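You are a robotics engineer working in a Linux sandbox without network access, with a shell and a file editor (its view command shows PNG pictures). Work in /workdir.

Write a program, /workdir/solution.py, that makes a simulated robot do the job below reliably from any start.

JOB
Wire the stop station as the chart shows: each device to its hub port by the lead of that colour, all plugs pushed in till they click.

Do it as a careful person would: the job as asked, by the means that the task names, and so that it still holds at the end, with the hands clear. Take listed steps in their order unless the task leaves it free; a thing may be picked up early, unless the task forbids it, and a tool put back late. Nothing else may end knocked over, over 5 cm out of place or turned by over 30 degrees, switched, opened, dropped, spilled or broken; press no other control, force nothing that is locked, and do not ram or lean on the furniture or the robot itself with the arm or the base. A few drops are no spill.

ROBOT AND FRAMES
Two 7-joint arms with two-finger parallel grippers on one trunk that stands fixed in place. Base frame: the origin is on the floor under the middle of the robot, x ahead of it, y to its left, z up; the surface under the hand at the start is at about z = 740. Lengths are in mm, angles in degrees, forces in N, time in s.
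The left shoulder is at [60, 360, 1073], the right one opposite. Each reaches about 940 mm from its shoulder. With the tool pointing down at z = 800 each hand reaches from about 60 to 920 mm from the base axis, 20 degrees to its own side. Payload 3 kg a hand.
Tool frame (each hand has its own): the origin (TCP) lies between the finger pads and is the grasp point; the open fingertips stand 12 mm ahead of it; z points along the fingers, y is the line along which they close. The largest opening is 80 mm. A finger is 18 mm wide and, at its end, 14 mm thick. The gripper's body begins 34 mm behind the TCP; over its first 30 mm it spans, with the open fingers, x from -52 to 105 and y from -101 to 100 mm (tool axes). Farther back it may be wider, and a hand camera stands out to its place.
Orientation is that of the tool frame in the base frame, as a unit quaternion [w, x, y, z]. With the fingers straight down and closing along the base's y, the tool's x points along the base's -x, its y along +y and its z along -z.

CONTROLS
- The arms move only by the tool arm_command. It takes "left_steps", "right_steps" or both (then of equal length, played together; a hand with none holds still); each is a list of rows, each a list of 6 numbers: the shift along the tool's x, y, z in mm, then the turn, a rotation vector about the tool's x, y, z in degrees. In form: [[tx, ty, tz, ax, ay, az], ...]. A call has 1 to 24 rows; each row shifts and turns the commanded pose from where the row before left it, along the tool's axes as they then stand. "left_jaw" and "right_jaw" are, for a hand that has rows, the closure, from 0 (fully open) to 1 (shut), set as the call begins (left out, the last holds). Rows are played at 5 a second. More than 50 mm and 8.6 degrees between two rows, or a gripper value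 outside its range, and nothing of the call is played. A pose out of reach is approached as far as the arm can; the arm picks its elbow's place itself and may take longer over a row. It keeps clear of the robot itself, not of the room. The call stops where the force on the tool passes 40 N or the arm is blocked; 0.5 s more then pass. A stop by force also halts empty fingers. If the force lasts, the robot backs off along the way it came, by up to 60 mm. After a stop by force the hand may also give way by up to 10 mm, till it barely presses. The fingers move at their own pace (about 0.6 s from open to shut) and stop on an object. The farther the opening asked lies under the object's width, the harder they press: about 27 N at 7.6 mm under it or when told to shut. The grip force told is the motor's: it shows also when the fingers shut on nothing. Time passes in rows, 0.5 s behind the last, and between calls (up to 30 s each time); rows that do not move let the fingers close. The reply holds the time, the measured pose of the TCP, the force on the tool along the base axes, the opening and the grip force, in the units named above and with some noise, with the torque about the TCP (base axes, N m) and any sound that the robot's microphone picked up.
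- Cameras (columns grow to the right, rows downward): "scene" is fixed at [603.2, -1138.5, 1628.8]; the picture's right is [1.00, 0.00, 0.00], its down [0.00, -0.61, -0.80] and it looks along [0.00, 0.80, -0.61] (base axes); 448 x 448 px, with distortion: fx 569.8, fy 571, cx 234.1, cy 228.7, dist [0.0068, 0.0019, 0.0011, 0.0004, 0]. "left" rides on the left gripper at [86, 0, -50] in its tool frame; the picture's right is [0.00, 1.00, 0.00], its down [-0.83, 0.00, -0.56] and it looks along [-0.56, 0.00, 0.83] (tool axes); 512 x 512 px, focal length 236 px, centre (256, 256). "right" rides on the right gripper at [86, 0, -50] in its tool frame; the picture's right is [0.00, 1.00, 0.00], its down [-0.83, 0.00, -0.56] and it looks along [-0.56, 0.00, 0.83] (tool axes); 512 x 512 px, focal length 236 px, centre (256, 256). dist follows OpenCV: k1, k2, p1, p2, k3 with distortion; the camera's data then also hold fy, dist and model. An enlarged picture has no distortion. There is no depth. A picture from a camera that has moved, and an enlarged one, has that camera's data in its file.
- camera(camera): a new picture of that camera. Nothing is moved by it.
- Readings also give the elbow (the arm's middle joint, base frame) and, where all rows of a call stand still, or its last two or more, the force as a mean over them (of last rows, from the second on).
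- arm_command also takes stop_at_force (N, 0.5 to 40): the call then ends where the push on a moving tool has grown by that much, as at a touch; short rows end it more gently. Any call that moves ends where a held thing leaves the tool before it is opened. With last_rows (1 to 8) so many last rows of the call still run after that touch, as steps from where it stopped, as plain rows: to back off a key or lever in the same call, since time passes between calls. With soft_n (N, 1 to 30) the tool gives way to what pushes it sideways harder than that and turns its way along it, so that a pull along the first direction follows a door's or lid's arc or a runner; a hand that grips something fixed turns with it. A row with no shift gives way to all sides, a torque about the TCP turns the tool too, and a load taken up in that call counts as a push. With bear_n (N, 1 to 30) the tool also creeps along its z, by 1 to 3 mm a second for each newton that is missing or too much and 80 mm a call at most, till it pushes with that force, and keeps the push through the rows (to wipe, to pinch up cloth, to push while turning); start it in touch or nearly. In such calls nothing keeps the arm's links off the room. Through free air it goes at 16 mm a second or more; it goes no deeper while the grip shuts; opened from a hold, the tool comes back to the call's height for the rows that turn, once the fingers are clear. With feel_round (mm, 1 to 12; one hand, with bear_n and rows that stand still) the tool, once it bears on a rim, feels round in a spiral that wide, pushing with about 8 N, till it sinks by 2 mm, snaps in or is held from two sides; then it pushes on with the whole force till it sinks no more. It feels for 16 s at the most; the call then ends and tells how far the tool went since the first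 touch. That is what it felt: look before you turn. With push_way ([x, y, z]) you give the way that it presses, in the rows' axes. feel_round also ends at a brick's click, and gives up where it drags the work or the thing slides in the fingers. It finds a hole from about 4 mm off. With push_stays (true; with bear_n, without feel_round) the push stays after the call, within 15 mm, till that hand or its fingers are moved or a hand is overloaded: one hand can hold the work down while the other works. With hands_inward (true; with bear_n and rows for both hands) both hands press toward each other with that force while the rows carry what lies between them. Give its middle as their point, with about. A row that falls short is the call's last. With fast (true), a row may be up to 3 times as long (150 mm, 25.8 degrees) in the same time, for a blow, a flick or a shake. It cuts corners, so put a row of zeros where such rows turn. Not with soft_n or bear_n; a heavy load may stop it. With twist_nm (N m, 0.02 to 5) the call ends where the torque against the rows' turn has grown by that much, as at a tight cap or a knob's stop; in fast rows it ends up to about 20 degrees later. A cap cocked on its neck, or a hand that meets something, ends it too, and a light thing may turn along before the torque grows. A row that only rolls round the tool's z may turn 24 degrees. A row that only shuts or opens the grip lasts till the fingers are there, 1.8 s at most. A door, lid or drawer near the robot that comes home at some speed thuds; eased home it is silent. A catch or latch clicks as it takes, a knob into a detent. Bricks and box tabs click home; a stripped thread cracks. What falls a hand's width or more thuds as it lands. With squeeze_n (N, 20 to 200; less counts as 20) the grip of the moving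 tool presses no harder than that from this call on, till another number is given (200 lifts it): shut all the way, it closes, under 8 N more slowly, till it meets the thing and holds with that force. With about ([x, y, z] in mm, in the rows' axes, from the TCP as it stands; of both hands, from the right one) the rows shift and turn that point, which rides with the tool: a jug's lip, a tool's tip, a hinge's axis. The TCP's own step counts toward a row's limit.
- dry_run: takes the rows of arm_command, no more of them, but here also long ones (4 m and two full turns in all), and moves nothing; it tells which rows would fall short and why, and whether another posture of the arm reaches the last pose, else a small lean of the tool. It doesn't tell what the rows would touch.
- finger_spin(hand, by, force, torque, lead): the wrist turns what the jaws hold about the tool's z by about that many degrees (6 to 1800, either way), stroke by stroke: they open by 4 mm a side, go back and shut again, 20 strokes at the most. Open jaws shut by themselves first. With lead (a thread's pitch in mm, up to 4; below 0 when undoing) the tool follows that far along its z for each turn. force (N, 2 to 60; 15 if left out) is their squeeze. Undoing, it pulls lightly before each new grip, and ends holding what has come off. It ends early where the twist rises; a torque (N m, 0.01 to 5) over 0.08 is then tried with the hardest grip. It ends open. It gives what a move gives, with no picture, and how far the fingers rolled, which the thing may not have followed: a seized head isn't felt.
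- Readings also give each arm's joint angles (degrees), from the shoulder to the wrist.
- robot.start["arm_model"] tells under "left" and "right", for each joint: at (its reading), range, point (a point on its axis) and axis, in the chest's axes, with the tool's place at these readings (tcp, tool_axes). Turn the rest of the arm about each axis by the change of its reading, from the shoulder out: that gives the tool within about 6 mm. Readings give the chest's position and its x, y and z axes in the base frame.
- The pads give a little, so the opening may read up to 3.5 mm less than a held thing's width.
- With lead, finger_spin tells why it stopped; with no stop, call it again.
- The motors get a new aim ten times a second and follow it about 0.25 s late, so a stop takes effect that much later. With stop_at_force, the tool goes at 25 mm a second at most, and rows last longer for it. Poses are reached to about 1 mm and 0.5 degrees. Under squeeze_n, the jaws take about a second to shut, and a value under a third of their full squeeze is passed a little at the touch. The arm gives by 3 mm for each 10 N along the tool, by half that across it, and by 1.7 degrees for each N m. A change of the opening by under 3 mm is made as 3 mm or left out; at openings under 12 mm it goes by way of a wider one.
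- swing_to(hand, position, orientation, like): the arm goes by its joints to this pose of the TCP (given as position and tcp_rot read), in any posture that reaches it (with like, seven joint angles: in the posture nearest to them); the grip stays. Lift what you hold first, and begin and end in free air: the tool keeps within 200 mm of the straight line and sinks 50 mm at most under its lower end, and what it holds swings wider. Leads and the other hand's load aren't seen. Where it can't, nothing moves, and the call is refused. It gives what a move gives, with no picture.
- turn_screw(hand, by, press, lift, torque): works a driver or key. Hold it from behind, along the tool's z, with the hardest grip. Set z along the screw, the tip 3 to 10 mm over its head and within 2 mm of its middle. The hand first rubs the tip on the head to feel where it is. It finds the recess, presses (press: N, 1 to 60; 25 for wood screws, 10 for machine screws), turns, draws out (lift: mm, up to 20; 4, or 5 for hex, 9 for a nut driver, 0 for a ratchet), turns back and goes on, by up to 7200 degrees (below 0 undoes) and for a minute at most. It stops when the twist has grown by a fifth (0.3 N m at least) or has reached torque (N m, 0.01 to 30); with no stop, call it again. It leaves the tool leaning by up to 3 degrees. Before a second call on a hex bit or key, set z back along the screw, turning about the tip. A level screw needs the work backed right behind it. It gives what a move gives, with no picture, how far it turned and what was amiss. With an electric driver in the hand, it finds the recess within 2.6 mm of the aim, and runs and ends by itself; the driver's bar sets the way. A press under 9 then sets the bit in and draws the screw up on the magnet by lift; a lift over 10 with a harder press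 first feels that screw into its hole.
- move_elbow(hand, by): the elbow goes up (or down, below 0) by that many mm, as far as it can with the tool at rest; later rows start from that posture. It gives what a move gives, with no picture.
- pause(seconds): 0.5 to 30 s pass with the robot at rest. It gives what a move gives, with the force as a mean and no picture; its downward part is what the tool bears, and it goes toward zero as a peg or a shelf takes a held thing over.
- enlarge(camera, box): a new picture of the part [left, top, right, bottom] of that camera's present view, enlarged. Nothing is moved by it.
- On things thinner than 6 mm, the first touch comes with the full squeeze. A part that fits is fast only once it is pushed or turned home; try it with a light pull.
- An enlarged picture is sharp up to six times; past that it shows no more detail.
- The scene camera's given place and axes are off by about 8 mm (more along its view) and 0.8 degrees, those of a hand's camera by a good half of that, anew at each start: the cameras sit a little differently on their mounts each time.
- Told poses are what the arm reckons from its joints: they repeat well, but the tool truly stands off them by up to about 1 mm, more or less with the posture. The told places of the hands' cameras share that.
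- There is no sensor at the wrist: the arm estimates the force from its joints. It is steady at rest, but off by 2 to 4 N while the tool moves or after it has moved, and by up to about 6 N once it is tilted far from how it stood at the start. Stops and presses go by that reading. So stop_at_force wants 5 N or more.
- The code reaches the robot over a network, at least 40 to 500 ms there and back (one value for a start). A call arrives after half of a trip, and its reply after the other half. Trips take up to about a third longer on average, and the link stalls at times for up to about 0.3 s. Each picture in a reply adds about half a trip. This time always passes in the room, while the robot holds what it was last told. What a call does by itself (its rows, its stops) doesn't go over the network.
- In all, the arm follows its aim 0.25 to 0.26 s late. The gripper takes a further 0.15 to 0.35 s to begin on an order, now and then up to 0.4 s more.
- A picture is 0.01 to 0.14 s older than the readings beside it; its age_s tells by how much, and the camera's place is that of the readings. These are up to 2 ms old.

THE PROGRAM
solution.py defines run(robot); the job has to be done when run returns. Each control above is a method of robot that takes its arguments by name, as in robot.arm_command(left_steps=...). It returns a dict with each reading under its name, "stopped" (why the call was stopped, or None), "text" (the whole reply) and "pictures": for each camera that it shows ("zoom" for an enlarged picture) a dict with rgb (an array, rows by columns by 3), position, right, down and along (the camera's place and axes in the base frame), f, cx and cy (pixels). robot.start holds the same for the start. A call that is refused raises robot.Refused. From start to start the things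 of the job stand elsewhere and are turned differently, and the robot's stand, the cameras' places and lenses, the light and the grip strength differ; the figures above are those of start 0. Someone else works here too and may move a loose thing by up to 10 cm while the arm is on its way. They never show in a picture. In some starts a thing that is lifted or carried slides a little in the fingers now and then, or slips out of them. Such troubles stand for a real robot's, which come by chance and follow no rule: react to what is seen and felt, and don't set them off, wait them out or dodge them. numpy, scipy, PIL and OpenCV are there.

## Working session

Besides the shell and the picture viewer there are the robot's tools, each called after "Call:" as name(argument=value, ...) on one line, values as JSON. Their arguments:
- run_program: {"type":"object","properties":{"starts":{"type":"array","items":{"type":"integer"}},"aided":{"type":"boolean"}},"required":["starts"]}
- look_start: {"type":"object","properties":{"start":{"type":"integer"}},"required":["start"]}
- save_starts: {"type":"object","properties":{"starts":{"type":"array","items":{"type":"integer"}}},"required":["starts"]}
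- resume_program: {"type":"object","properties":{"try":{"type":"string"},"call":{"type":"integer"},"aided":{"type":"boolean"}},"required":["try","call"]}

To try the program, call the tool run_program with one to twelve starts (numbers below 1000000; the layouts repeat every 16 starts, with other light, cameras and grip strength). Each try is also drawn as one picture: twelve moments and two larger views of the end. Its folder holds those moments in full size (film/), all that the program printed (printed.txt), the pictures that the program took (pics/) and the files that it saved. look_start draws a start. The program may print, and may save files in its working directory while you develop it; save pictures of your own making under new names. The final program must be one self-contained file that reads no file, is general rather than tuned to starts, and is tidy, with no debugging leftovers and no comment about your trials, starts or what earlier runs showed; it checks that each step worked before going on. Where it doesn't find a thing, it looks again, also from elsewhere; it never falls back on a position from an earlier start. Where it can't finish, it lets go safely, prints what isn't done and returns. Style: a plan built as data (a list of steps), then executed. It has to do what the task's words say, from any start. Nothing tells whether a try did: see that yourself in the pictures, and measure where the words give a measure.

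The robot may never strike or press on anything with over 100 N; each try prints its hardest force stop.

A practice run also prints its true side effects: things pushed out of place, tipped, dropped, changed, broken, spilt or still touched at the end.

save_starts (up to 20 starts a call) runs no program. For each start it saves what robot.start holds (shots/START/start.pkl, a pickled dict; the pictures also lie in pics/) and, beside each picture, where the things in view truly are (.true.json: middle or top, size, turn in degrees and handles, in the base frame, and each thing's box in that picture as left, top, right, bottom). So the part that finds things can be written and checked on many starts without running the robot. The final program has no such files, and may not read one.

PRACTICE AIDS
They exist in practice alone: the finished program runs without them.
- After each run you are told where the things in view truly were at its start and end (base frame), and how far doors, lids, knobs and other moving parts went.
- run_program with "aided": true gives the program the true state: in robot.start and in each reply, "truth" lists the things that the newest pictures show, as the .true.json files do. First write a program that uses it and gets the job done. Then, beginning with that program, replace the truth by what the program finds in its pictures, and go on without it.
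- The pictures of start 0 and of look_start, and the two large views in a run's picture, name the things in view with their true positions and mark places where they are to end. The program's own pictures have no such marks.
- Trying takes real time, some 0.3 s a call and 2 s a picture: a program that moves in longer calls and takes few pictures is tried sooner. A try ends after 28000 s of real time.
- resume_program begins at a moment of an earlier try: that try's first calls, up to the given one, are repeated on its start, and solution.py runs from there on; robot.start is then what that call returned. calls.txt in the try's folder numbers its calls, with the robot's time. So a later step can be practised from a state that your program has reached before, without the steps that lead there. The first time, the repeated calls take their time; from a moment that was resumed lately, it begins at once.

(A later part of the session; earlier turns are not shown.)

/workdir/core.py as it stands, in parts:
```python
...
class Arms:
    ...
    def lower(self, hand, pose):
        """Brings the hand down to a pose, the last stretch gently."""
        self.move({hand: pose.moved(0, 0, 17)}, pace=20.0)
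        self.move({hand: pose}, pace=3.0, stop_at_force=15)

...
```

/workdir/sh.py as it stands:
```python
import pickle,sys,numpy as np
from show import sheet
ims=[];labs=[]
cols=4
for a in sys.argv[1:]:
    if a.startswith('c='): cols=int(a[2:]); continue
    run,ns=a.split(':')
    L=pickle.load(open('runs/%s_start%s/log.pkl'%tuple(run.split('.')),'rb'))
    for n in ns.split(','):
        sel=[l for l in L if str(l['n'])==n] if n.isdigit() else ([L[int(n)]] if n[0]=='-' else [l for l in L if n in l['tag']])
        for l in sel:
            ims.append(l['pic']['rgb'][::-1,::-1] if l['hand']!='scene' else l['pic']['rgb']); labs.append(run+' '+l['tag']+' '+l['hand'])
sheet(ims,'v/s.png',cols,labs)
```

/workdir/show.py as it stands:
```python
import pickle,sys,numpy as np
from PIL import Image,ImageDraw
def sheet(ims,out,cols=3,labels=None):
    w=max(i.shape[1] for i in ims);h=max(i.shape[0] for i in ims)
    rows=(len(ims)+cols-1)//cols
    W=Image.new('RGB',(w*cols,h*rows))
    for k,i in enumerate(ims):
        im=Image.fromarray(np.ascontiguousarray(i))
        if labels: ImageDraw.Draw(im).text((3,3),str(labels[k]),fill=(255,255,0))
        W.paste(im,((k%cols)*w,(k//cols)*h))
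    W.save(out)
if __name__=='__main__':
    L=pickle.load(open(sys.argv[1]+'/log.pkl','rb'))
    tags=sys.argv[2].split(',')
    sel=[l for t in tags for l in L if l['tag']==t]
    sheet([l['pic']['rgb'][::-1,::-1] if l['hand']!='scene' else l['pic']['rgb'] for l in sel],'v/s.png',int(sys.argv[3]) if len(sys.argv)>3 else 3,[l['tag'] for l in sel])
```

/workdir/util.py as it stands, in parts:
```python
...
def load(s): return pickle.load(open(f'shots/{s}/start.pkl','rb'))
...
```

View /workdir/start0/pics/000_scene.png

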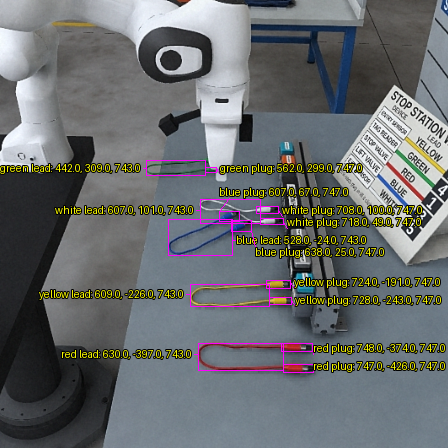

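```bash
cd /workdir && sed -n 1,400p runs/018_start2/trace.txt | cut -c1-200 | sed -n 130,300p | grep -v "plug(" | head -130; python3 sh.py c=3 018.2:55,59,63,plug_into_device 018.11:plug_into_hub
```

```text
76 t 159.3 r [591.0, 284.0, 772.3] F [-0.3, -0.8, -0.9] w 13.9  held [ 6.7  0.3 -8.3] tilt 90  
77 t 160.1 r [592.3, 284.2, 772.0] F [-0.5, -1.4, -1.4] w 13.9  held [ 6.8  1.2 -8. ] tilt 90  
78 t 162.5 r [592.7, 284.2, 766.1] F [0.4, -0.2, -1.7] w 13.9  held [ 6.4  1.3 -8.1] tilt 90 stopped in row 8 (right hand): the force on the tool changed by as much as was asked; the commanded pose no
  # TROUBLE recover stopped in row 8 (right hand): the force on the tool changed by as much as was asked; the commanded pose now lies on the row's line, as far along as the tool got
  # lay_out
79 t 163.9 r [592.2, 284.0, 888.6] F [-0.3, -0.7, -1.1] w 13.9  held [ 6.9  1.2 -7.6] tilt 90  
80 t 166.9 l [504.7, 336.7, 1039.9] F [-0.8, 0.5, 0.9] w 79.9   thud
80 t 166.9 r [504.1, -102.8, 1042.4] F [-1.0, 0.8, -0.7] w 79.7   thud
81 camera left
82 camera right
  # 
      4.6 green drag left 3.6 [534. 488.] -> [[541.0, 527.0], [541.0, 527.0]]
      6.0 red drag right 4.5 [544. -50.] -> [[512.0, -82.0], [480.0, -114.0]]
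      18.2 yellow drag left 17.6 [439.  32.] -> [[439.0, 172.0], [339.0, 212.0]] 
  # take_first_plug
83 t 173.2 l [484.5, 679.3, 1001.7] F [-1.7, -0.2, -0.2] w 79.9   
83 t 173.2 r [650.6, 257.6, 878.8] F [-1.7, -1.2, -0.6] w 29.1   
84 t 174.2 r [636.0, 253.3, 832.3] F [-0.1, 0.4, -0.5] w 29.1   
85 camera right
86 camera left
87 camera right
  # TROUBLE take_first_plug the white lead has moved 
88 t 176.1 l [484.9, 678.8, 1001.5] F [-0.7, 0.1, -0.2] w 26.5   
89 t 177.5 l [484.7, 678.7, 1071.3] F [-2.5, 1.4, -0.8] w 26.5   
90 t 180.3 l [484.1, 355.0, 1030.5] F [-2.7, 1.6, 0.1] w 26.5   
SHORT ['left hand out of reach, approached as far as the arm can: row 11 (row 11: the arm would meet the other arm; short by 37.0 mm and 0.0 degrees)'] [23.5, -19.7, -22.2, 144.4, -9.0, 54.6, 7.5] [54
  # TROUBLE recover the left hand did not arrive
  # lay_out
91 t 181.3 r [636.5, 252.6, 889.4] F [-1.2, -0.2, -2.2] w 29.1   
92 t 184.1 l [504.1, 336.4, 1039.4] F [-3.6, 1.8, -1.5] w 79.9   
92 t 184.1 r [503.4, -103.4, 1038.8] F [-1.7, 1.9, -1.2] w 79.7   
93 camera left
94 camera right
  # 
      1.5 white drag left 5.0 [551. 304.] -> [[501.0, 226.0], [406.0, 226.0]]
      4.4 green drag left 3.6 [535. 454.] -> [[531.0, 414.0], [531.0, 414.0]]
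      5.9 red drag right 4.4 [545. -46.] -> [[513.0, -77.0], [481.0, -109.0]]
      15.9 yellow drag left 14.3 [439.  34.] -> [[439.0, 217.0], [389.0, 349.0]] 
95 t 191.1 l [552.0, 305.1, 838.6] F [-1.1, 1.5, 3.0] w 19.7   
95 t 191.1 r [484.9, -241.1, 1001.0] F [-2.4, -0.2, 0.6] w 79.7   
96 camera left
97 camera left
98 camera right
  # TROUBLE lay_out the white lead has moved 
99 t 192.6 l [551.9, 304.3, 839.0] F [-1.6, 0.7, 1.9] w 25.8   
100 t 194.0 l [551.6, 304.4, 909.0] F [-1.3, 0.1, 0.0] w 25.8   
101 t 197.6 l [484.7, 240.7, 1000.1] F [0.3, 2.5, 0.9] w 25.8   
102 t 199.0 r [484.9, -240.8, 1000.9] F [-1.8, 0.8, 0.2] w 26.0   
103 t 200.4 r [485.3, -240.6, 1071.3] F [-0.3, 0.6, -1.5] w 26.0   
104 t 202.0 r [484.0, -239.9, 1000.1] F [-2.1, 0.5, 0.5] w 26.0   
  # lay_out
105 t 203.9 l [504.3, 336.6, 1040.2] F [-1.6, -1.3, -0.1] w 79.9   
105 t 203.9 r [504.1, -103.5, 1039.8] F [0.3, -1.0, -0.7] w 79.9   
106 camera left
107 camera right
  # 
      4.4 green drag left 3.6 [535. 454.] -> [[531.0, 414.0], [531.0, 414.0]]
      5.9 red drag right 4.4 [544. -45.] -> [[512.0, -77.0], [480.0, -109.0]]
      6.4 white drag left 4.9 [564. 307.] -> [[514.0, 229.0], [419.0, 229.0]]
      15.8 yellow drag left 14.3 [438.  33.] -> [[438.0, 216.0], [388.0, 348.0]] 
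108 t 209.4 l [534.7, 453.2, 839.2] F [-0.1, -0.3, -1.1] w 19.9   
108 t 209.4 r [484.7, -239.9, 999.7] F [-0.8, 1.1, 0.3] w 79.9   
109 camera left
110 t 211.2 l [534.9, 452.2, 769.6] F [-1.5, -0.5, 2.4] w 19.9   
111 t 213.4 l [534.7, 452.6, 754.0] F [-2.0, 0.4, 0.1] w 19.9   
112 t 214.8 l [534.6, 452.6, 754.1] F [-2.1, 0.5, 0.3] w 3.4   
113 t 216.4 l [530.8, 412.6, 753.4] F [-0.5, 1.5, -0.1] w 3.4   
114 t 217.7 l [531.0, 412.6, 753.4] F [-1.3, 0.5, -0.7] w 26.3   
115 t 219.1 l [530.5, 412.4, 822.9] F [-2.8, -0.4, -1.4] w 26.3   
116 t 220.1 l [530.5, 413.4, 889.7] F [-1.7, 1.1, -0.4] w 26.3   
117 t 221.7 l [504.7, 336.7, 1041.0] F [-1.5, -0.2, 0.4] w 79.5   
117 t 221.7 r [504.0, -103.8, 1041.0] F [-1.1, 0.8, -1.8] w 79.9   
118 camera left
119 camera right
  # 
      1.4 green drag left 7.1 [409. 438.] -> [[409.0, 325.0], [409.0, 213.0]]
      6.0 red drag right 4.5 [544. -51.] -> [[512.0, -82.0], [480.0, -114.0]]
      12.5 white drag left 5.0 [564. 307.] -> [[486.0, 262.0], [408.0, 217.0]]
      15.2 yellow drag left 14.6 [438.  34.] -> [[438.0, 217.0], [388.0, 349.0]] 
120 t 227.1 l [408.9, 436.2, 837.3] F [-1.5, -0.5, -0.3] w 19.6   
120 t 227.1 r [484.1, -240.2, 999.8] F [-0.1, 2.5, -0.5] w 79.9   
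121 camera left
122 t 228.9 l [409.8, 439.1, 770.9] F [-1.9, -0.5, 0.1] w 19.6   
123 t 231.1 l [409.8, 439.2, 753.9] F [-1.3, 0.2, 2.5] w 19.6   
124 t 232.3 l [409.4, 439.3, 753.5] F [-1.4, 0.3, 3.0] w 3.4   
125 t 237.7 l [409.2, 219.1, 753.5] F [0.5, 0.9, 2.2] w 3.4   
126 t 238.5 l [409.6, 214.3, 753.4] F [-1.9, 1.4, 1.1] w 3.4   
127 t 239.8 l [409.5, 213.9, 753.5] F [-1.3, 1.4, 1.3] w 26.5   
128 t 241.2 l [409.8, 213.9, 823.4] F [-2.3, -0.9, -0.3] w 26.5   
129 t 242.3 l [410.1, 213.8, 890.2] F [0.7, -0.5, -1.2] w 26.5   
130 t 244.2 l [503.7, 338.0, 1040.1] F [-0.3, -0.5, -0.8] w 79.9   
130 t 244.2 r [504.0, -103.1, 1040.6] F [-1.0, -2.3, -1.5] w 79.9   
131 camera left
132 camera right
  # 
      5.9 red drag right 4.4 [545. -46.] -> [[513.0, -77.0], [481.0, -109.0]]
      13.5 white drag left 6.1 [563. 307.] -> [[505.0, 208.0], [423.0, 151.0]]
      19.1 yellow drag left 18.5 [441.  43.] -> [[411.0, 157.0], [306.0, 174.0]] 
  # take_first_plug
133 t 251.6 l [483.8, 793.1, 1000.3] F [-0.9, 0.7, 1.1] w 79.9   
133 t 251.6 r [512.8, 366.4, 879.2] F [-1.8, -1.0, -0.7] w 29.1   
134 t 253.4 r [504.5, 354.1, 831.2] F [0.5, -1.0, 0.2] w 29.1   
135 camera right
136 t 255.3 r [512.8, 367.3, 774.2] F [-1.2, -0.8, -0.3] w 29.1   
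137 t 257.7 r [512.0, 367.5, 754.9] F [1.4, -1.4, 1.7] w 29.0   
138 t 259.0 r [511.8, 367.5, 754.9] F [0.0, -2.1, 0.6] w 13.9  held [ 8.1  1.1 -7.9] tilt 90  
139 t 263.2 r [471.2, 193.8, 786.3] F [-0.2, -1.0, -2.8] w 13.9  held [ 7.2  1.1 -7.3] tilt 91  
  # take_second_plug
140 t 267.1 l [460.9, 380.1, 831.4] F [-2.6, 0.5, -0.2] w 29.4   
141 camera left
142 t 268.9 l [479.5, 360.4, 832.8] F [-0.6, 2.3, -0.5] w 29.4   
143 camera left
144 t 270.9 l [491.5, 370.0, 772.0] F [-2.5, 0.2, -0.2] w 29.4   
145 t 273.1 l [491.7, 370.6, 755.8] F [-2.0, -0.4, -0.7] w 29.4   
146 t 274.3 l [491.7, 370.6, 755.7] F [-2.3, -0.2, -0.7] w 13.9  held [ 6.1  1.  -7.7] tilt 90  
  # carry_to_rail
147 t 278.3 l [681.8, 330.5, 833.1] F [-2.7, -0.2, 0.1] w 13.9  held [ 5.3  0.1 -8.2] tilt 94  
147 t 278.3 r [691.2, 92.0, 843.5] F [-1.0, -0.1, -2.1] w 13.9  held [ 7.8  0.4 -7.8] tilt 90  
  # plug_into_hub
148 t 279.7 r [701.8, 92.3, 793.4] F [-2.1, -1.3, -0.7] w 13.9  held [ 7.2  1.1 -7.8] tilt 90  
149 camera right
  # 
150 t 284.1 r [719.4, 92.9, 792.7] F [-3.5, -0.5, 0.6] w 13.9  held [ 7.8  0.6 -7.7] tilt 89 stopped in row 4 (right hand): it sank and bears again, or is held from two sides; the commanded pose is no
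  # [18.   0.7 -0.8]
151 t 285.1 r [719.5, 92.9, 792.7] F [-2.1, 0.0, 0.3] w 25.9   
152 t 286.6 r [692.1, 80.0, 855.2] F [0.6, -0.4, -1.9] w 25.9   
  # plug_into_device
153 t 289.4 r [484.2, -238.9, 1001.3] F [-0.3, 1.0, -0.3] w 25.9   
154 t 290.4 l [696.4, 300.8, 823.5] F [-1.5, 0.1, 0.0] w 13.9  held [ 5.6  0.9 -8.5] tilt 94  
155 t 291.4 l [701.6, 299.9, 793.8] F [-2.5, -0.8, -0.9] w 13.9  held [ 5.4  1.  -8.8] tilt 94  
```

View /workdir/v/s.png

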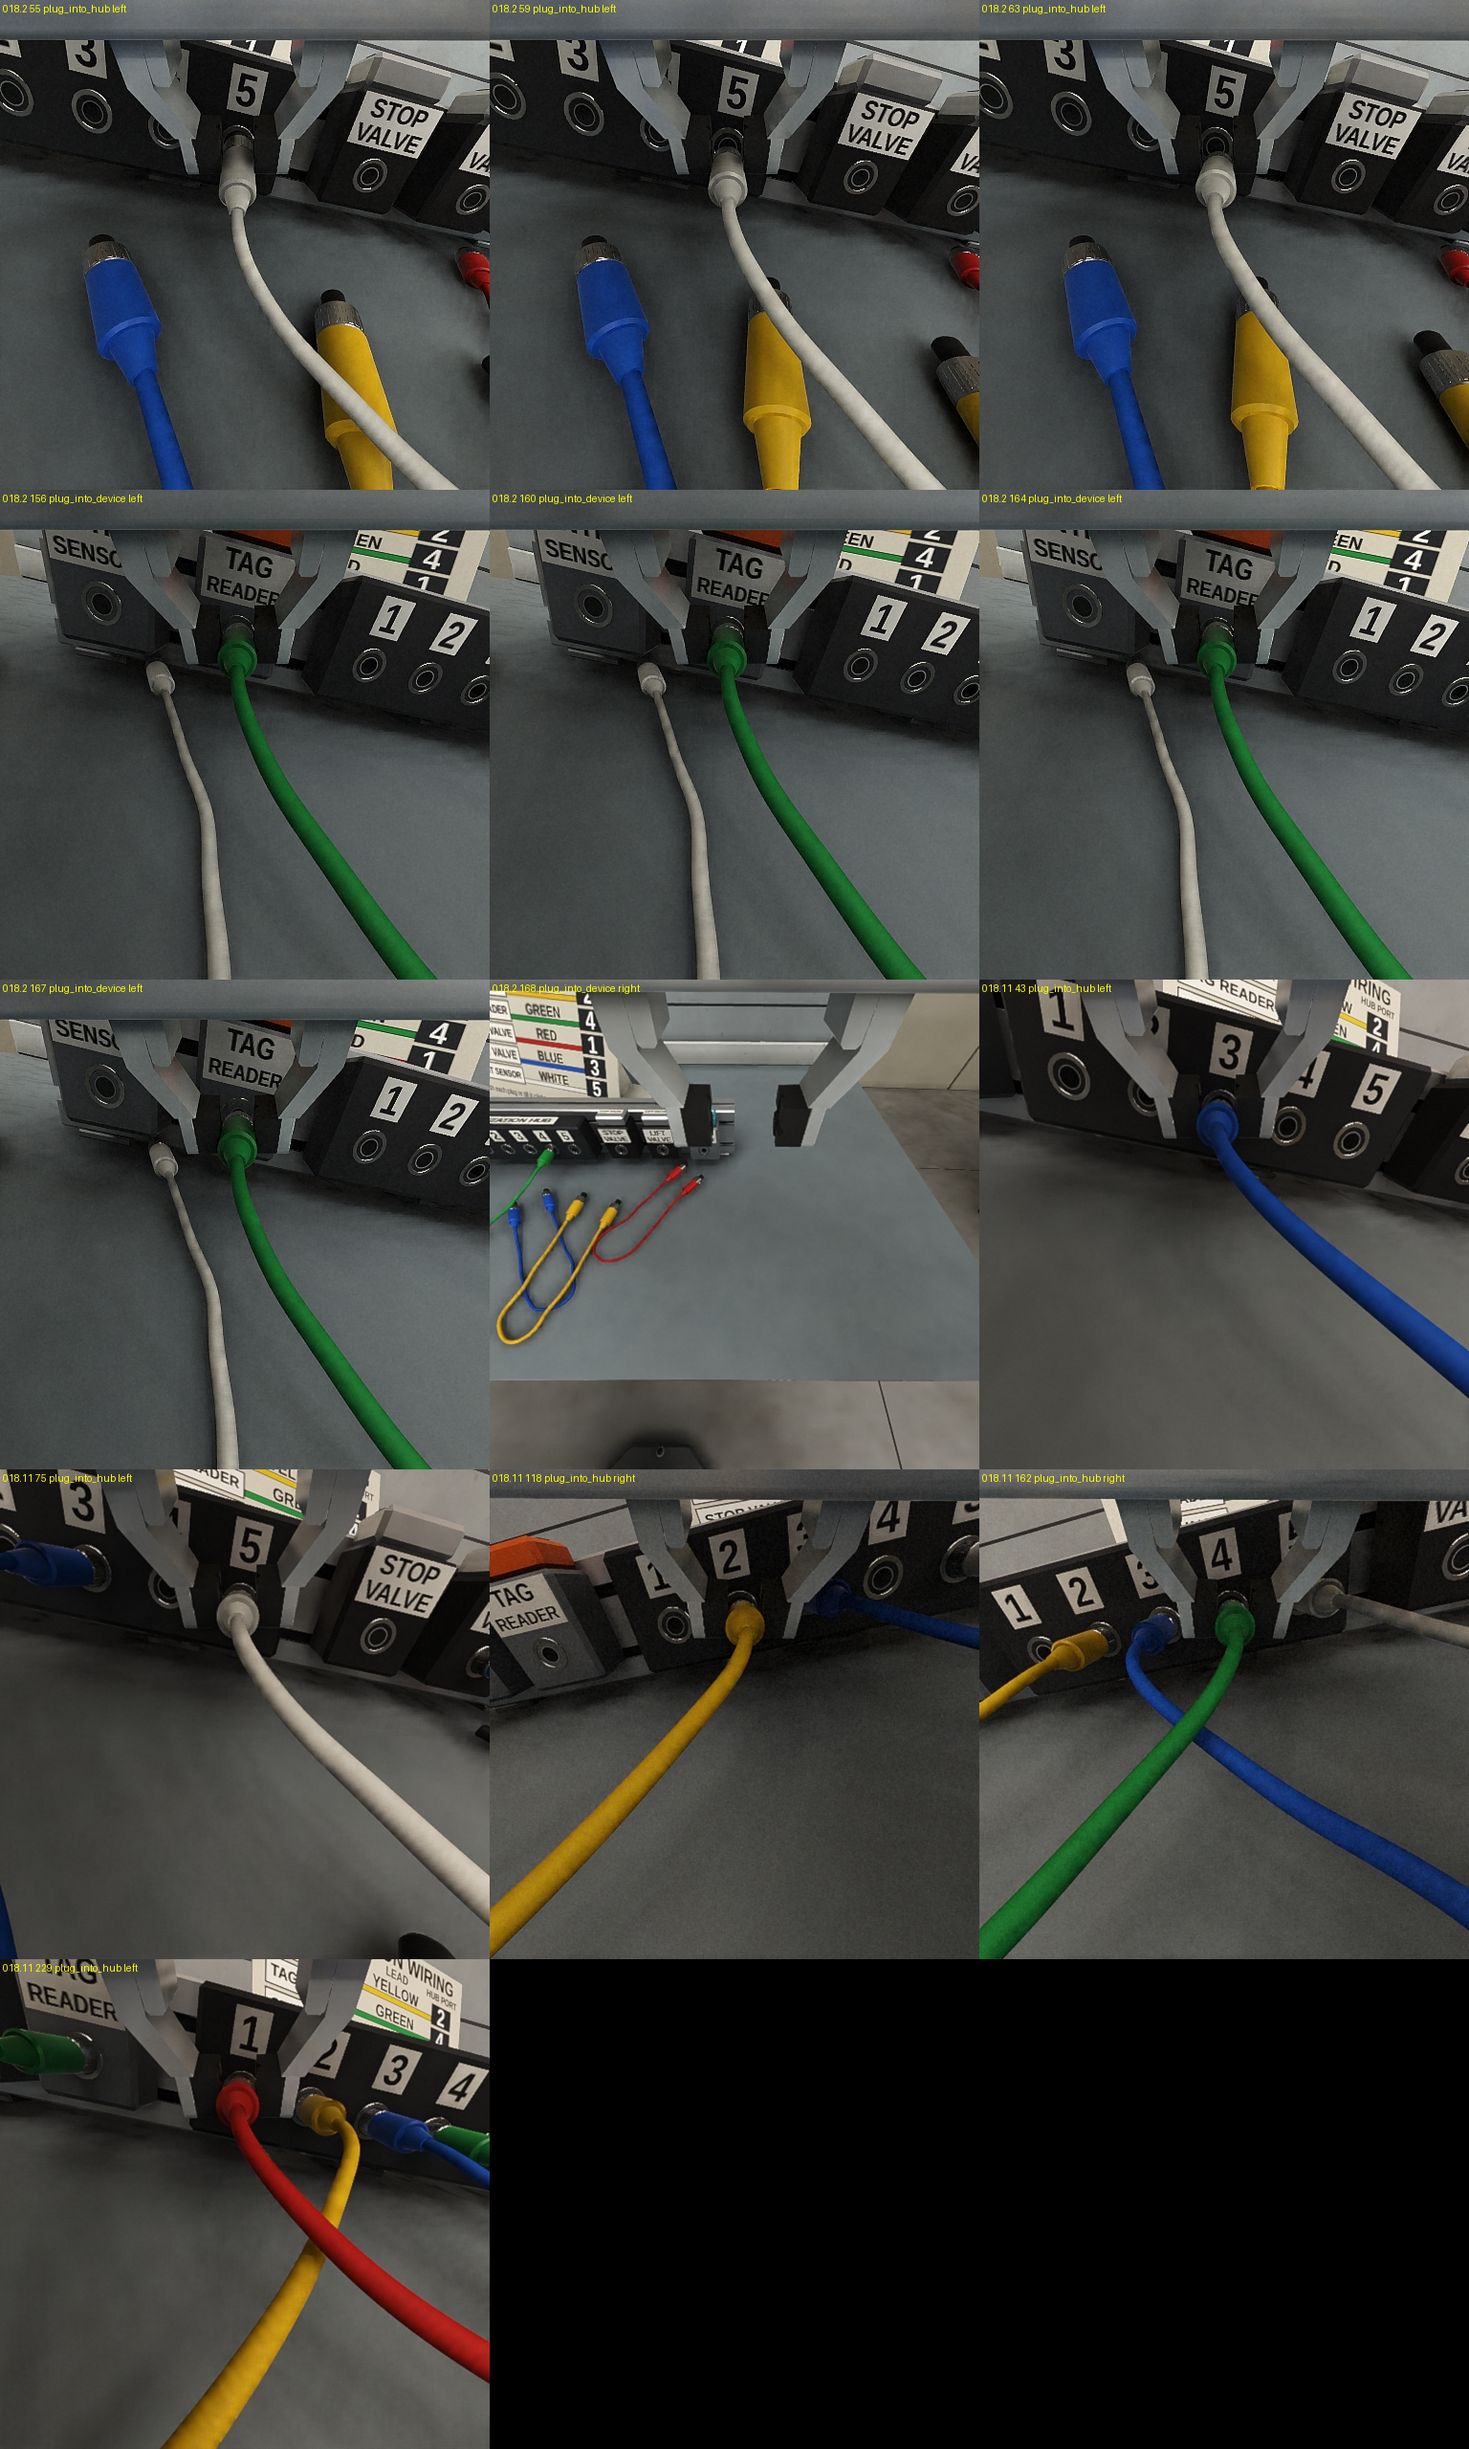

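```bash
cd /workdir && grep -n -A22 "^155 " runs/018_start2/trace.txt | cut -c1-220; python3 - <<'E'
import pickle
L=pickle.load(open('runs/018_start2/log.pkl','rb'))
for l in L:
    if l['n'] in (156,160,55,59):
        for t in l['truth']:
            if ('green' in t['name'] or 'white' in t['name']) and 'plug' in t['name'] or 'tag' in t['name'].lower(): print(l['n'],t)
E
```

```text
290:155 t 291.4 l [701.6, 299.9, 793.8] F [-2.5, -0.8, -0.9] w 13.9  held [ 5.4  1.  -8.8] tilt 94  
291-156 camera left
292-  # 
293-157 t 297.1 l [716.9, 301.1, 792.2] F [-4.2, -0.1, -1.1] w 13.9  held [ 5.3  0.7 -8.1] tilt 93 stopped in row 4 (left hand): it sank and bears again, or is held from two sides; the commanded pose is now the measured 
294-  # [15.2  0.7 -1.3]
295-158 t 298.3 l [697.8, 301.1, 792.0] F [-0.2, -0.7, -1.5] w 13.9  held [ 5.4  0.9 -8.9] tilt 93  
296-159 t 299.1 l [701.4, 300.2, 794.0] F [-1.6, 0.2, -1.5] w 13.9  held [ 5.6  0.7 -9. ] tilt 94  
297-160 camera left
298-  # 
299-161 t 304.3 l [716.1, 300.5, 792.0] F [-3.2, 0.3, -1.4] w 13.9  held [ 5.1  0.3 -9. ] tilt 93 stopped in row 4 (left hand): it sank and bears again, or is held from two sides; the commanded pose is now the measured o
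300-  # [14.4  0.1 -1.5]
301-162 t 305.5 l [696.6, 300.3, 791.2] F [-1.0, 0.0, -0.9] w 13.9  held [ 5.6  0.3 -8.2] tilt 94  
302-163 t 306.3 l [702.1, 300.2, 794.3] F [-2.8, -1.5, -1.8] w 13.9  held [ 5.9  0.6 -8.4] tilt 95  
303-164 camera left
304-  # 
305-165 t 313.7 l [717.4, 300.9, 792.3] F [-3.7, -1.5, -1.8] w 13.9  held [ 5.   0.9 -8.1] tilt 93 stopped in row 4 (left hand): it sank and bears again, or is held from two sides; the commanded pose is now the measured 
306-  # [15.7  0.5 -1.2]
307-166 t 314.9 l [698.2, 300.5, 791.9] F [-0.2, -1.3, 0.0] w 13.9  held [ 5.2  0.4 -8.8] tilt 93  
308-167 camera left
309-168 camera right
310-  # TROUBLE plug_into_device the green plug does not click in 
311-169 t 319.5 l [680.8, 335.9, 854.0] F [-1.1, -0.9, -0.4] w 13.9  held [ 5.2  0.8 -8. ] tilt 96  
312-169 t 319.5 r [691.0, 80.8, 856.2] F [-0.9, -1.0, -1.6] w 25.9   
55 {'name': 'green plug', 'centre': [593.0, 475.0, 747.0], 'size': [15.0, 15.0, 59.0], 'yaw': -101.0, 'tilt': 90, 'foot_top_z': [740.0, 755.0]}
55 {'name': 'green plug', 'centre': [583.0, 424.0, 747.0], 'size': [15.0, 15.0, 59.0], 'yaw': -101.0, 'tilt': 90, 'foot_top_z': [740.0, 755.0]}
55 {'name': 'white plug', 'centre': [706.0, 53.0, 780.0], 'size': [15.0, 15.0, 59.0], 'yaw': -97.0, 'tilt': 108, 'foot_top_z': [761.0, 799.0]}
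55 {'name': 'white plug', 'centre': [688.0, -180.0, 826.0], 'size': [15.0, 15.0, 59.0], 'yaw': -90.0, 'tilt': 90, 'foot_top_z': [817.0, 835.0]}
59 {'name': 'green plug', 'centre': [593.0, 475.0, 747.0], 'size': [15.0, 15.0, 59.0], 'yaw': -101.0, 'tilt': 90, 'foot_top_z': [740.0, 755.0]}
59 {'name': 'green plug', 'centre': [583.0, 424.0, 747.0], 'size': [15.0, 15.0, 59.0], 'yaw': -101.0, 'tilt': 90, 'foot_top_z': [740.0, 755.0]}
59 {'name': 'white plug', 'centre': [704.0, 53.0, 780.0], 'size': [15.0, 15.0, 59.0], 'yaw': -91.0, 'tilt': 96, 'foot_top_z': [767.0, 793.0]}
59 {'name': 'white plug', 'centre': [688.0, -181.0, 826.0], 'size': [15.0, 15.0, 59.0], 'yaw': -90.0, 'tilt': 90, 'foot_top_z': [817.0, 835.0]}
156 {'name': 'green plug', 'centre': [707.0, 299.0, 785.0], 'size': [15.0, 15.0, 59.0], 'yaw': -90.0, 'tilt': 94, 'foot_top_z': [774.0, 796.0]}
156 {'name': 'green plug', 'centre': [727.0, 95.0, 785.0], 'size': [15.0, 15.0, 59.0], 'yaw': -90.0, 'tilt': 90, 'foot_top_z': [776.0, 794.0]}
156 {'name': 'white plug', 'centre': [725.0, 437.0, 748.0], 'size': [15.0, 15.0, 59.0], 'yaw': -54.0, 'tilt': 90, 'foot_top_z': [740.0, 755.0]}
156 {'name': 'white plug', 'centre': [757.0, 347.0, 747.0], 'size': [15.0, 15.0, 59.0], 'yaw': -66.0, 'tilt': 90, 'foot_top_z': [740.0, 755.0]}
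160 {'name': 'green plug', 'centre': [707.0, 299.0, 785.0], 'size': [15.0, 15.0, 59.0], 'yaw': -90.0, 'tilt': 94, 'foot_top_z': [775.0, 796.0]}
160 {'name': 'green plug', 'centre': [727.0, 95.0, 785.0], 'size': [15.0, 15.0, 59.0], 'yaw': -90.0, 'tilt': 90, 'foot_top_z': [776.0, 794.0]}
160 {'name': 'white plug', 'centre': [725.0, 437.0, 748.0], 'size': [15.0, 15.0, 59.0], 'yaw': -54.0, 'tilt': 90, 'foot_top_z': [740.0, 755.0]}
160 {'name': 'white plug', 'centre': [757.0, 347.0, 747.0], 'size': [15.0, 15.0, 59.0], 'yaw': -66.0, 'tilt': 90, 'foot_top_z': [740.0, 755.0]}
```

```bash
cd /workdir && awk '/^84 /,/^160 /' runs/018_start1/trace.txt | grep -v camera | cut -c1-420 | grep -v "^      \(yellow\|green\|blue\|white\) \[" | head -90; grep SHORT runs/018_start1/trace.txt runs/018_start6/trace.txt | cut -c1-420
```

```text
84 t 142.4 l [687.7, 289.7, 890.3] F [-0.1, 0.6, -0.1] w 25.8   
85 t 144.5 l [504.4, 236.2, 1040.3] F [0.8, 1.6, 0.3] w 80.1   
85 t 144.5 r [503.5, -202.9, 1039.9] F [0.5, -0.5, -1.8] w 79.5   
  # 
      3.9 red drag right 3.9 [ 497. -290.] -> [[452.0, -290.0], [407.0, -290.0]]
      7.2 green drag left 6.9 [519. 423.] -> [[436.0, 340.0], [323.0, 328.0]]
      30.6 white drag left 9.9 [513. 248.] -> [[447.0, 313.0], [367.0, 343.0]] 
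      red ['plug(685,-238,10 deg,0.93)44', 'plug(694,-290,10 deg,0.93)44'] buried 0
88 t 150.5 l [483.7, 239.9, 1000.8] F [2.1, 0.8, 2.2] w 80.1   
88 t 150.5 r [497.6, -288.9, 838.7] F [0.7, 0.9, -1.3] w 20.7   
90 t 152.5 r [499.3, -290.1, 769.9] F [0.3, -0.3, -0.7] w 20.7   
91 t 154.8 r [499.0, -289.0, 753.6] F [0.7, -2.0, 0.8] w 20.7   
92 t 156.2 r [499.0, -288.8, 753.7] F [0.4, -1.5, 0.1] w 3.6   
93 t 158.9 r [409.1, -289.1, 753.5] F [1.2, 2.8, 2.0] w 3.6   
94 t 160.2 r [409.0, -288.8, 752.3] F [0.9, 2.0, 1.1] w 25.5   
95 t 161.7 r [408.7, -289.6, 822.2] F [-0.3, -2.8, -3.6] w 25.5   
96 t 162.8 r [409.5, -289.8, 890.4] F [-0.1, -0.4, 2.0] w 25.5   
97 t 166.3 l [503.2, 236.7, 1040.5] F [-0.2, -0.2, -0.1] w 80.1   
97 t 166.3 r [503.4, -202.5, 1039.9] F [-0.1, 0.2, -1.9] w 79.5   
  # 
      -2.4 red drag right 3.6 [ 590. -298.] -> [[596.0, -338.0], [596.0, -338.0]]
      7.2 green drag left 6.9 [519. 423.] -> [[436.0, 340.0], [323.0, 328.0]]
      29.9 white drag left 9.5 [513. 250.] -> [[433.0, 296.0], [347.0, 317.0]] 
      red ['plug(649,-266,-0 deg,0.81)44', 'plug(649,-289,9 deg,0.71)44'] buried 0
100 t 170.7 l [483.5, 240.2, 1000.3] F [-1.4, -0.8, 1.1] w 80.1   
100 t 170.7 r [591.1, -297.8, 838.2] F [2.1, -0.6, -0.6] w 20.4   
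102 t 172.8 r [589.8, -296.5, 770.1] F [0.6, -2.2, 0.0] w 20.4   
103 t 175.1 r [589.7, -295.7, 753.2] F [0.2, 1.1, 0.5] w 20.4   
104 t 176.4 r [589.7, -295.8, 753.2] F [0.6, 1.2, 0.6] w 3.1   
105 t 178.1 r [596.0, -336.1, 753.3] F [-1.1, -1.8, -0.3] w 3.1   
106 t 179.4 r [595.9, -336.0, 753.3] F [-1.1, -1.6, -0.7] w 26.3   
107 t 180.9 r [595.6, -336.5, 823.8] F [0.8, 0.0, -2.7] w 26.3   
108 t 182.0 r [595.1, -336.8, 889.8] F [0.3, -0.3, -1.5] w 26.3   
109 t 183.9 l [503.8, 237.2, 1040.2] F [-1.1, -0.7, 0.7] w 80.1   
109 t 183.9 r [504.9, -202.8, 1040.3] F [1.4, -1.6, 0.1] w 80.1   
  # 
      -2.5 red drag right 3.5 [ 468. -297.] -> [[443.0, -297.0], [418.0, -297.0]]
      7.2 green drag left 6.9 [519. 422.] -> [[436.0, 339.0], [324.0, 326.0]]
      30.1 white drag left 9.8 [514. 247.] -> [[433.0, 328.0], [337.0, 374.0]] 
      red ['plug(658,-269,0 deg,0.93)44', 'plug(665,-322,1 deg,0.91)44'] buried 0
112 t 189.7 l [484.1, 240.1, 999.4] F [-0.1, -0.4, 1.7] w 80.1   
112 t 189.7 r [468.9, -297.1, 838.9] F [-1.6, -1.0, -0.6] w 19.9   
114 t 191.7 r [469.7, -297.9, 769.5] F [-1.9, -1.1, 0.4] w 19.9   
115 t 193.8 r [469.6, -296.6, 753.4] F [-1.6, -2.2, -1.6] w 19.9   
116 t 195.1 r [469.7, -296.5, 753.6] F [-1.9, -1.9, -1.4] w 3.9   
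117 t 197.1 r [420.2, -297.5, 753.7] F [0.0, -1.6, -0.6] w 3.9   
118 t 198.4 r [420.3, -297.5, 753.8] F [0.0, -1.5, -0.6] w 25.8   
119 t 199.9 r [419.4, -297.0, 823.6] F [1.2, -0.4, -2.0] w 25.8   
120 t 201.0 r [419.3, -297.6, 889.4] F [2.1, -0.2, -0.6] w 25.8   
121 t 204.5 l [503.2, 236.6, 1040.0] F [-0.9, 0.8, -1.1] w 80.1   
121 t 204.5 r [505.2, -202.6, 1040.3] F [0.2, 0.3, -2.5] w 79.8   
  # 
      -2.5 red drag right 3.5 [ 462. -302.] -> [[440.0, -307.0], [419.0, -313.0]]
      7.2 green drag left 6.9 [520. 420.] -> [[436.0, 337.0], [324.0, 325.0]]
      29.7 white drag left 9.6 [512. 250.] -> [[432.0, 297.0], [345.0, 318.0]] 
      red ['plug(654,-287,-3 deg,0.77)44'] buried 0
124 t 210.6 l [483.8, 240.9, 1000.2] F [-0.3, -0.1, 1.1] w 80.1   
124 t 210.6 r [461.0, -300.7, 838.4] F [-0.2, -0.5, -0.2] w 19.6   
126 t 212.6 r [464.0, -301.4, 770.4] F [-1.7, -0.2, -0.6] w 19.6   
127 t 214.9 r [464.9, -301.9, 753.3] F [-1.0, 0.6, -0.6] w 19.6   
128 t 216.3 r [464.9, -301.9, 753.4] F [-1.2, 0.6, -0.6] w 3.6   
129 t 218.0 r [420.4, -312.8, 753.6] F [-1.1, -0.8, -0.1] w 3.6   
130 t 219.3 r [420.4, -312.8, 753.5] F [-1.4, -0.8, -0.2] w 25.5   
131 t 220.8 r [419.5, -313.3, 823.2] F [0.3, -0.2, 0.1] w 25.5   
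132 t 221.9 r [420.0, -313.4, 889.6] F [-0.9, -0.1, -1.4] w 25.5   
133 t 226.0 l [503.3, 236.6, 1040.0] F [-1.1, 0.6, -0.2] w 80.1   
133 t 226.0 r [504.8, -203.1, 1039.6] F [0.4, -0.8, 0.2] w 79.8   
  # 
      -6.0 red take left 0.0 Lplug(604,-275,-0 deg,0.94) Rplug(608,-319,11 deg,0.91) aside[ 498. -160.  787.]
      7.2 green drag left 6.9 [519. 422.] -> [[436.0, 338.0], [324.0, 326.0]]
      29.6 white drag left 9.5 [513. 253.] -> [[433.0, 299.0], [346.0, 321.0]] 
      red ['plug(604,-275,-0 deg,0.94)44', 'plug(608,-319,11 deg,0.91)44'] buried 0
  # take_first_plug
136 t 231.9 l [594.6, -275.8, 880.2] F [-0.1, 0.1, 2.0] w 29.7   
136 t 231.9 r [483.8, -694.7, 1001.3] F [-0.4, -1.6, 0.8] w 79.8   
137 t 233.0 l [583.0, -274.1, 832.3] F [-0.8, -0.2, 2.6] w 29.7   
  # plug(604,-275,-0 deg,0.94) plug(602,-274,-1 deg,0.88) plug(606,-318,10 deg,0.83)
139 t 235.2 l [594.1, -274.1, 772.8] F [0.1, 0.0, 2.4] w 29.7   
140 t 237.5 l [595.4, -273.2, 755.5] F [0.5, -0.3, 3.3] w 29.7   
141 t 239.0 l [595.3, -273.3, 755.4] F [0.6, -0.2, 3.5] w 14.0  held [10.7  0.5 -7.4] tilt 90  
142 t 242.9 l [497.9, -160.2, 787.8] F [-1.1, -0.6, 0.5] w 14.0  held [10.8 -0.2 -7.4] tilt 90  
  # take_second_plug
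143 t 246.2 r [587.2, -324.2, 833.5] F [-1.7, -2.5, -2.3] w 29.4   
  # plug(608,-319,11 deg,0.91) plug(628,-272,4 deg,0.92)
145 t 248.1 r [606.5, -272.8, 833.8] F [-0.8, -1.8, -1.4] w 29.4   
  # plug(628,-272,4 deg,0.92) plug(624,-261,6 deg,0.89)
147 t 250.7 r [617.8, -262.1, 771.9] F [-1.3, -1.2, -1.3] w 29.4   
148 t 253.0 r [617.5, -261.9, 756.4] F [1.2, 0.3, 0.6] w 29.4   
149 t 254.5 r [617.5, -261.8, 756.4] F [1.3, 0.3, 0.7] w 13.7  held [11.5 -0.6 -8.4] tilt 90  
  # carry_to_rail
runs/018_start1/trace.txt:SHORT ['left hand out of reach, approached as far as the arm can: row 3 (row 3: the arm would meet the other arm; short by 6.0 mm and 0.0 degrees)'] [68.4, 43.6, -24.1, 110.7, -45.9, -2.6, 117.5] [11.9, 34.5, 9.5, 119.8, 96.8, -10.2, -87.0]
runs/018_start1/trace.txt:SHORT ['left hand out of reach, approached as far as the arm can: row 4 (row 4: the arm would meet the other arm; short by 4.0 mm and 0.0 degrees)'] [100.3, 44.1, -43.8, 126.9, 8.1, 1.0, 96.7] [36.4, 29.6, -7.6, 125.9, 90.5, 0.4, -82.0]
runs/018_start1/trace.txt:SHORT ['left hand out of reach, approached as far as the arm can: row 2 (row 2: the arm would meet the other arm; short by 8.0 mm and 0.0 degrees)'] [101.0, 43.2, -44.6, 127.2, 8.0, 1.6, 96.4] [39.0, 26.0, -10.5, 129.4, 79.4, 1.3, -70.8]
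runs/018_start1/trace.txt:SHORT ['left hand out of reach, approached as far as the arm can: row 1 (row 1: the arm would meet the other arm; short by 28.0 mm and 0.0 degrees)'] [101.6, 42.5, -45.3, 127.5, 7.9, 2.1, 96.2] [44.2, 21.7, -16.5, 133.1, 67.8, 3.1, -59.1]
runs/018_start1/trace.txt:SHORT ['left hand out of reach, approached as far as the arm can: row 2 (row 2: the arm would meet the other arm; short by 21.0 mm and 0.0 degrees)'] [104.3, 41.0, -47.4, 129.0, 7.8, 3.0, 96.4] [44.3, 21.7, -16.6, 133.1, 67.7, 3.2, -59.1]
runs/018_start1/trace.txt:SHORT ['left hand out of reach, approached as far as the arm can: row 1 (row 1: the arm would meet the other arm; short by 20.0 mm and 0.0 degrees)'] [104.9, 40.4, -48.0, 129.2, 7.7, 3.4, 96.2] [47.5, 19.5, -20.5, 134.7, 61.8, 4.4, -53.6]
runs/018_start1/trace.txt:SHORT ['left hand out of reach, approached as far as the arm can: row 1 (row 1: the arm would meet the other arm; short by 4.0 mm and 0.0 degrees)'] [107.0, 39.3, -49.7, 130.3, 7.5, 4.1, 96.3] [47.5, 19.5, -20.5, 134.7, 61.8, 4.3, -53.6]
runs/018_start6/trace.txt:SHORT ['right hand out of reach, approached as far as the arm can: row 8 (row 8: joint 3, 6 at its end (1 is at the shoulder); short by 5.0 mm and 2.0 degrees)'] [-108.1, 32.5, 117.0, 144.4, -35.0, 57.1, 34.0] [-153.5, -29.6, 163.6, 152.9, -42.3, -32.9, 38.1]
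runs/018_start6/trace.txt:SHORT ['right hand out of reach, approached as far as the arm can: row 9 (row 9: joint 3, 6 at its end (1 is at the shoulder); short by 12.0 mm and 3.0 degrees)'] [-107.8, 33.0, 116.4, 144.5, -35.3, 56.9, 34.2] [-157.3, -30.4, 163.6, 150.4, -51.5, -33.0, 41.8]
runs/018_start6/trace.txt:SHORT ['right hand out of reach, approached as far as the arm can: row 9 (row 9: joint 3, 6 at its end (1 is at the shoulder); short by 11.0 mm and 3.0 degrees)'] [-108.6, 33.1, 116.7, 144.7, -35.4, 57.0, 33.6] [-156.9, -30.3, 163.5, 150.0, -53.0, -32.5, 42.3]
runs/018_start6/trace.txt:SHORT ['right hand out of reach, approached as far as the arm can: row 9 (row 9: joint 3, 6 at its end (1 is at the shoulder); short by 11.0 mm and 2.0 degrees)'] [-108.3, 33.7, 116.0, 144.3, -36.0, 57.6, 33.5] [-155.1, -31.0, 163.3, 149.6, -50.3, -33.1, 40.1]
```

```bash
cd /workdir && awk '/^53 /,/^100 /' runs/018_start0/trace.txt | grep -v camera | cut -c1-260 | head -70; python3 - <<'E'
import pickle
s=pickle.load(open('shots/0/start.pkl','rb'))
import pprint
pprint.pprint(s['arm_model'],width=200,compact=True)
E
```

```text
53 t 79.1 l [504.1, 236.4, 1039.5] F [0.5, -2.0, 0.2] w 80.1   
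53 t 79.1 r [504.2, -204.2, 1040.1] F [1.3, 1.2, -3.7] w 80.1   
  # 
      1.8 green take right 0.0 Lplug(553,349,8 deg,0.96) Rplug(561,298,9 deg,0.96) aside[502. 162. 787.]
      6.8 white drag left 5.5 [532. 112.] -> [[465.0, 135.0], [393.0, 135.0]]
      7.5 red drag right 6.4 [ 551. -388.] -> [[452.0, -330.0], [345.0, -298.0]]
      19.4 yellow drag right 8.0 [ 525. -235.] -> [[497.0, -322.0], [402.0, -322.0]] 
      yellow ['plug(721,-191,3 deg,0.83)44', 'plug(722,-244,4 deg,0.82)44'] buried 2
      green ['plug(553,349,8 deg,0.96)44', 'plug(561,298,9 deg,0.96)44'] buried 0
      red ['plug(744,-374,0 deg,0.86)44', 'plug(743,-426,0 deg,0.84)44'] buried 0
      white ['plug(708,98,12 deg,0.91)44', 'plug(724,54,12 deg,0.82)44'] buried 0
  # take_first_plug
56 t 86.6 l [481.8, 717.8, 1001.5] F [1.0, -2.4, 1.0] w 80.1   
56 t 86.6 r [553.8, 296.5, 877.6] F [-1.3, 0.8, -0.6] w 28.5   
57 t 88.6 r [538.5, 294.4, 831.9] F [-0.1, 1.8, -0.3] w 28.5   
  # plug(561,298,9 deg,0.96) plug(561,299,8 deg,0.82) plug(553,351,8 deg,0.89)
59 t 90.7 r [553.5, 298.9, 773.4] F [0.2, 0.1, -1.6] w 28.5   
60 t 93.7 r [554.4, 298.7, 755.5] F [0.9, -0.8, 1.3] w 28.5   
61 t 95.0 r [554.4, 298.4, 755.5] F [1.4, -1.4, 2.5] w 14.1  held [ 7.7  0.5 -7.5] tilt 91  
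62 t 98.9 r [501.8, 162.5, 787.8] F [-1.4, 1.4, -1.5] w 14.1  held [ 7.8  0.6 -7.6] tilt 91  
  # take_second_plug
63 t 101.8 l [531.8, 345.5, 833.5] F [-0.2, -0.1, 1.1] w 29.1   
  # plug(553,349,8 deg,0.96) plug(560,350,26 deg,0.88)
65 t 104.4 l [554.4, 346.0, 772.0] F [-1.4, -0.7, 1.3] w 29.1   
66 t 106.7 l [553.7, 347.9, 756.6] F [-0.3, -1.5, 1.4] w 29.1   
67 t 107.9 l [553.6, 347.8, 756.7] F [-0.1, -1.5, 1.7] w 13.8  held [ 9.  -0.9 -9.7] tilt 90  
  # carry_to_rail
68 t 109.3 l [553.4, 346.9, 781.7] F [-0.2, -0.4, 0.1] w 13.8  held [ 8.6  0.3 -8.7] tilt 90 stopped in row 4 (left hand): the arm was blocked (arm near the other arm); the commanded pose is now the measured one 
68 t 109.3 r [501.7, 161.9, 803.9] F [0.5, -0.7, -2.7] w 14.1  held [ 7.8  0.2 -7.5] tilt 91 stopped in row 4 (left hand): the arm was blocked (arm near the other arm); the commanded pose is now the measured one 
  # TROUBLE carry_to_rail stopped in row 4 (left hand): the arm was blocked (arm near the other arm); the commanded pose is now the measured one 
71 t 110.8 l [553.4, 347.6, 782.4] F [-0.2, -1.8, 0.8] w 13.8  held [ 8.3 -0.3 -9.4] tilt 90 stopped in row 2 (left hand): the arm was blocked (arm near the other arm); the commanded pose is now the measured one 
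71 t 110.8 r [501.8, 161.9, 803.9] F [1.1, 0.1, -1.4] w 14.1  held [ 7.7  0.2 -7.5] tilt 91 stopped in row 2 (left hand): the arm was blocked (arm near the other arm); the commanded pose is now the measured one 
  # TROUBLE recover stopped in row 2 (left hand): the arm was blocked (arm near the other arm); the commanded pose is now the measured one
  # lay_out
72 t 111.6 l [553.4, 347.9, 782.1] F [0.8, -2.4, 0.5] w 13.8  held [ 8.2 -0.6 -9.1] tilt 90 stopped in row 1 (left hand): the arm was blocked (arm near the other arm); the commanded pose is now the measured one 
72 t 111.6 r [501.9, 161.7, 803.5] F [0.8, -0.7, -1.3] w 14.1  held [ 7.6  0.2 -8.2] tilt 91 stopped in row 1 (left hand): the arm was blocked (arm near the other arm); the commanded pose is now the measured one 
  # TROUBLE lay_out stopped in row 1 (left hand): the arm was blocked (arm near the other arm); the commanded pose is now the measured one 
75 t 113.4 l [553.4, 347.9, 782.1] F [0.9, -2.3, 0.6] w 25.8   
76 t 114.9 l [526.6, 335.1, 845.4] F [-1.1, -0.7, 0.9] w 25.8   
77 t 117.1 l [484.1, 240.0, 1000.7] F [1.2, -2.4, 0.0] w 25.8   
78 t 118.2 r [502.1, 161.5, 803.5] F [0.5, 1.1, -0.4] w 26.1   
79 t 119.6 r [475.9, 133.5, 862.0] F [1.0, 0.4, -2.8] w 26.1   
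80 t 122.7 r [484.5, -239.4, 1000.6] F [1.7, 1.7, -0.5] w 26.1   
  # lay_out
81 t 124.4 l [504.2, 236.6, 1039.1] F [0.9, -2.5, 0.7] w 80.1   
81 t 124.4 r [504.1, -203.5, 1039.6] F [1.2, 0.5, -3.5] w 80.1   
  # 
      0.8 green take left 0.0 Lplug(553,314,17 deg,0.97) Rplug(560,272,13 deg,0.95) aside[445. 428. 787.]
      6.7 white drag left 5.4 [537. 105.] -> [[471.0, 127.0], [398.0, 127.0]]
      7.5 red drag right 6.4 [ 551. -390.] -> [[451.0, -332.0], [345.0, -300.0]]
      14.3 yellow drag right 7.8 [ 527. -236.] -> [[481.0, -316.0], [410.0, -353.0]] 
      yellow ['plug(721,-191,3 deg,0.84)44', 'plug(722,-244,4 deg,0.83)44'] buried 1
      green ['plug(553,314,17 deg,0.97)44', 'plug(560,272,13 deg,0.95)44'] buried 0
      red ['plug(743,-374,1 deg,0.87)44', 'plug(744,-426,-0 deg,0.84)44'] buried 0
      white ['plug(712,97,12 deg,0.88)44', 'plug(725,55,13 deg,0.81)44'] buried 0
  # take_first_plug
84 t 129.2 l [547.4, 311.5, 879.0] F [-0.3, -1.5, -1.2] w 28.5   
84 t 129.2 r [484.1, -240.0, 1001.1] F [-1.1, 0.5, -2.5] w 80.1   
85 t 130.3 l [532.1, 308.8, 833.0] F [0.9, 0.2, 1.1] w 28.5   
  # plug(553,314,17 deg,0.97) plug(552,315,14 deg,0.65)
87 t 132.6 l [545.7, 312.6, 772.3] F [0.2, -0.1, 1.6] w 28.5   
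88 t 134.4 l [544.8, 312.6, 769.0] F [1.7, -1.7, 3.4] w 28.8  stopped in row 6 (left hand): the force on the tool changed by as much as was asked; the commanded pose now lies on the row's line, as far along as th 
  # TROUBLE take_first_plug stopped in row 6 (left hand): the force on the tool changed by as much as was asked; the commanded pose now lies on the row's line, as far along as the tool got 
91 t 136.3 l [544.7, 312.9, 769.1] F [2.3, -1.2, 0.9] w 25.8   
92 t 137.8 l [516.2, 306.0, 832.0] F [0.5, -0.2, 0.3] w 25.8   
93 t 140.1 l [483.8, 239.2, 1000.0] F [-0.4, -0.2, 0.2] w 25.8   
94 t 141.5 r [484.2, -240.0, 1000.9] F [-0.2, 1.0, -1.3] w 25.5   
95 t 143.0 r [484.2, -240.0, 1070.7] F [-0.4, -0.3, -4.4] w 25.5   
96 t 144.5 r [484.7, -240.2, 1000.1] F [-0.4, 1.1, -3.3] w 25.5   
  # lay_out
{'left': {'at': [6.28, -10.04, 4.25, 124.03, 0.83, 66.05, 10.11],
          'axis': [[0.0, 0.0, -1.0], [0.1093, 0.994, 0.0], [0.1733, -0.0191, -0.9847], [0.1816, 0.9833, 0.0129], [-0.8992, 0.1607, 0.407], [0.1758, 0.9844, -0.0003], [0.0011, 0.0001, 1.0]],
          'point': [[60.0, 360.0, 0.0], [60.0, 360.0, 0.0], [5.2, 366.0, 311.2], [85.1, 351.1, 325.5], [463.2, 282.3, 244.6], [463.2, 282.3, 244.6], [549.7, 266.8, 137.5]],
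          'range': [[-164.0, 164.0], [-99.0, 99.0], [-164.0, 164.0], [6.0, 174.0], [-164.0, 164.0], [-33.0, 179.0], [-209.0, 119.0]],
          'slides': [False, False, False, False, False, False, False],
          'tcp': [549.6, 266.8, 37.5],
          'tool_axes': [[-1.0, 0.0003, 0.0011], [0.0003, 1.0, -0.0001], [-0.0011, -0.0001, -1.0]]},
 'right': {'at': [6.63, -2.15, 4.9, 115.81, 0.22, 66.31, 11.58],
           'axis': [[0.0, 0.0, 1.0], [-0.1155, 0.9933, 0.0], [-0.0373, -0.0043, 0.9993], [-0.1999, 0.9798, -0.0032], [0.8977, 0.1818, -0.4014], [-0.1984, 0.9801, 0.0003], [0.0003, 0.0003, -1.0]],
           'point': [[60.0, -360.0, 0.0], [60.0, -360.0, 0.0], [48.2, -361.4, 315.8], [129.0, -344.9, 318.9], [506.1, -268.2, 240.3], [506.1, -268.2, 240.3], [592.4, -250.7, 133.3]],
           'range': [[-164.0, 164.0], [-99.0, 99.0], [-164.0, 164.0], [6.0, 174.0], [-164.0, 164.0], [-33.0, 179.0], [-209.0, 119.0]],
           'slides': [False, False, False, False, False, False, False],
           'tcp': [592.4, -250.7, 33.3],
           'tool_axes': [[-1.0, 0.0023, -0.0003], [0.0023, 1.0, 0.0003], [0.0003, 0.0003, -1.0]]}}
```

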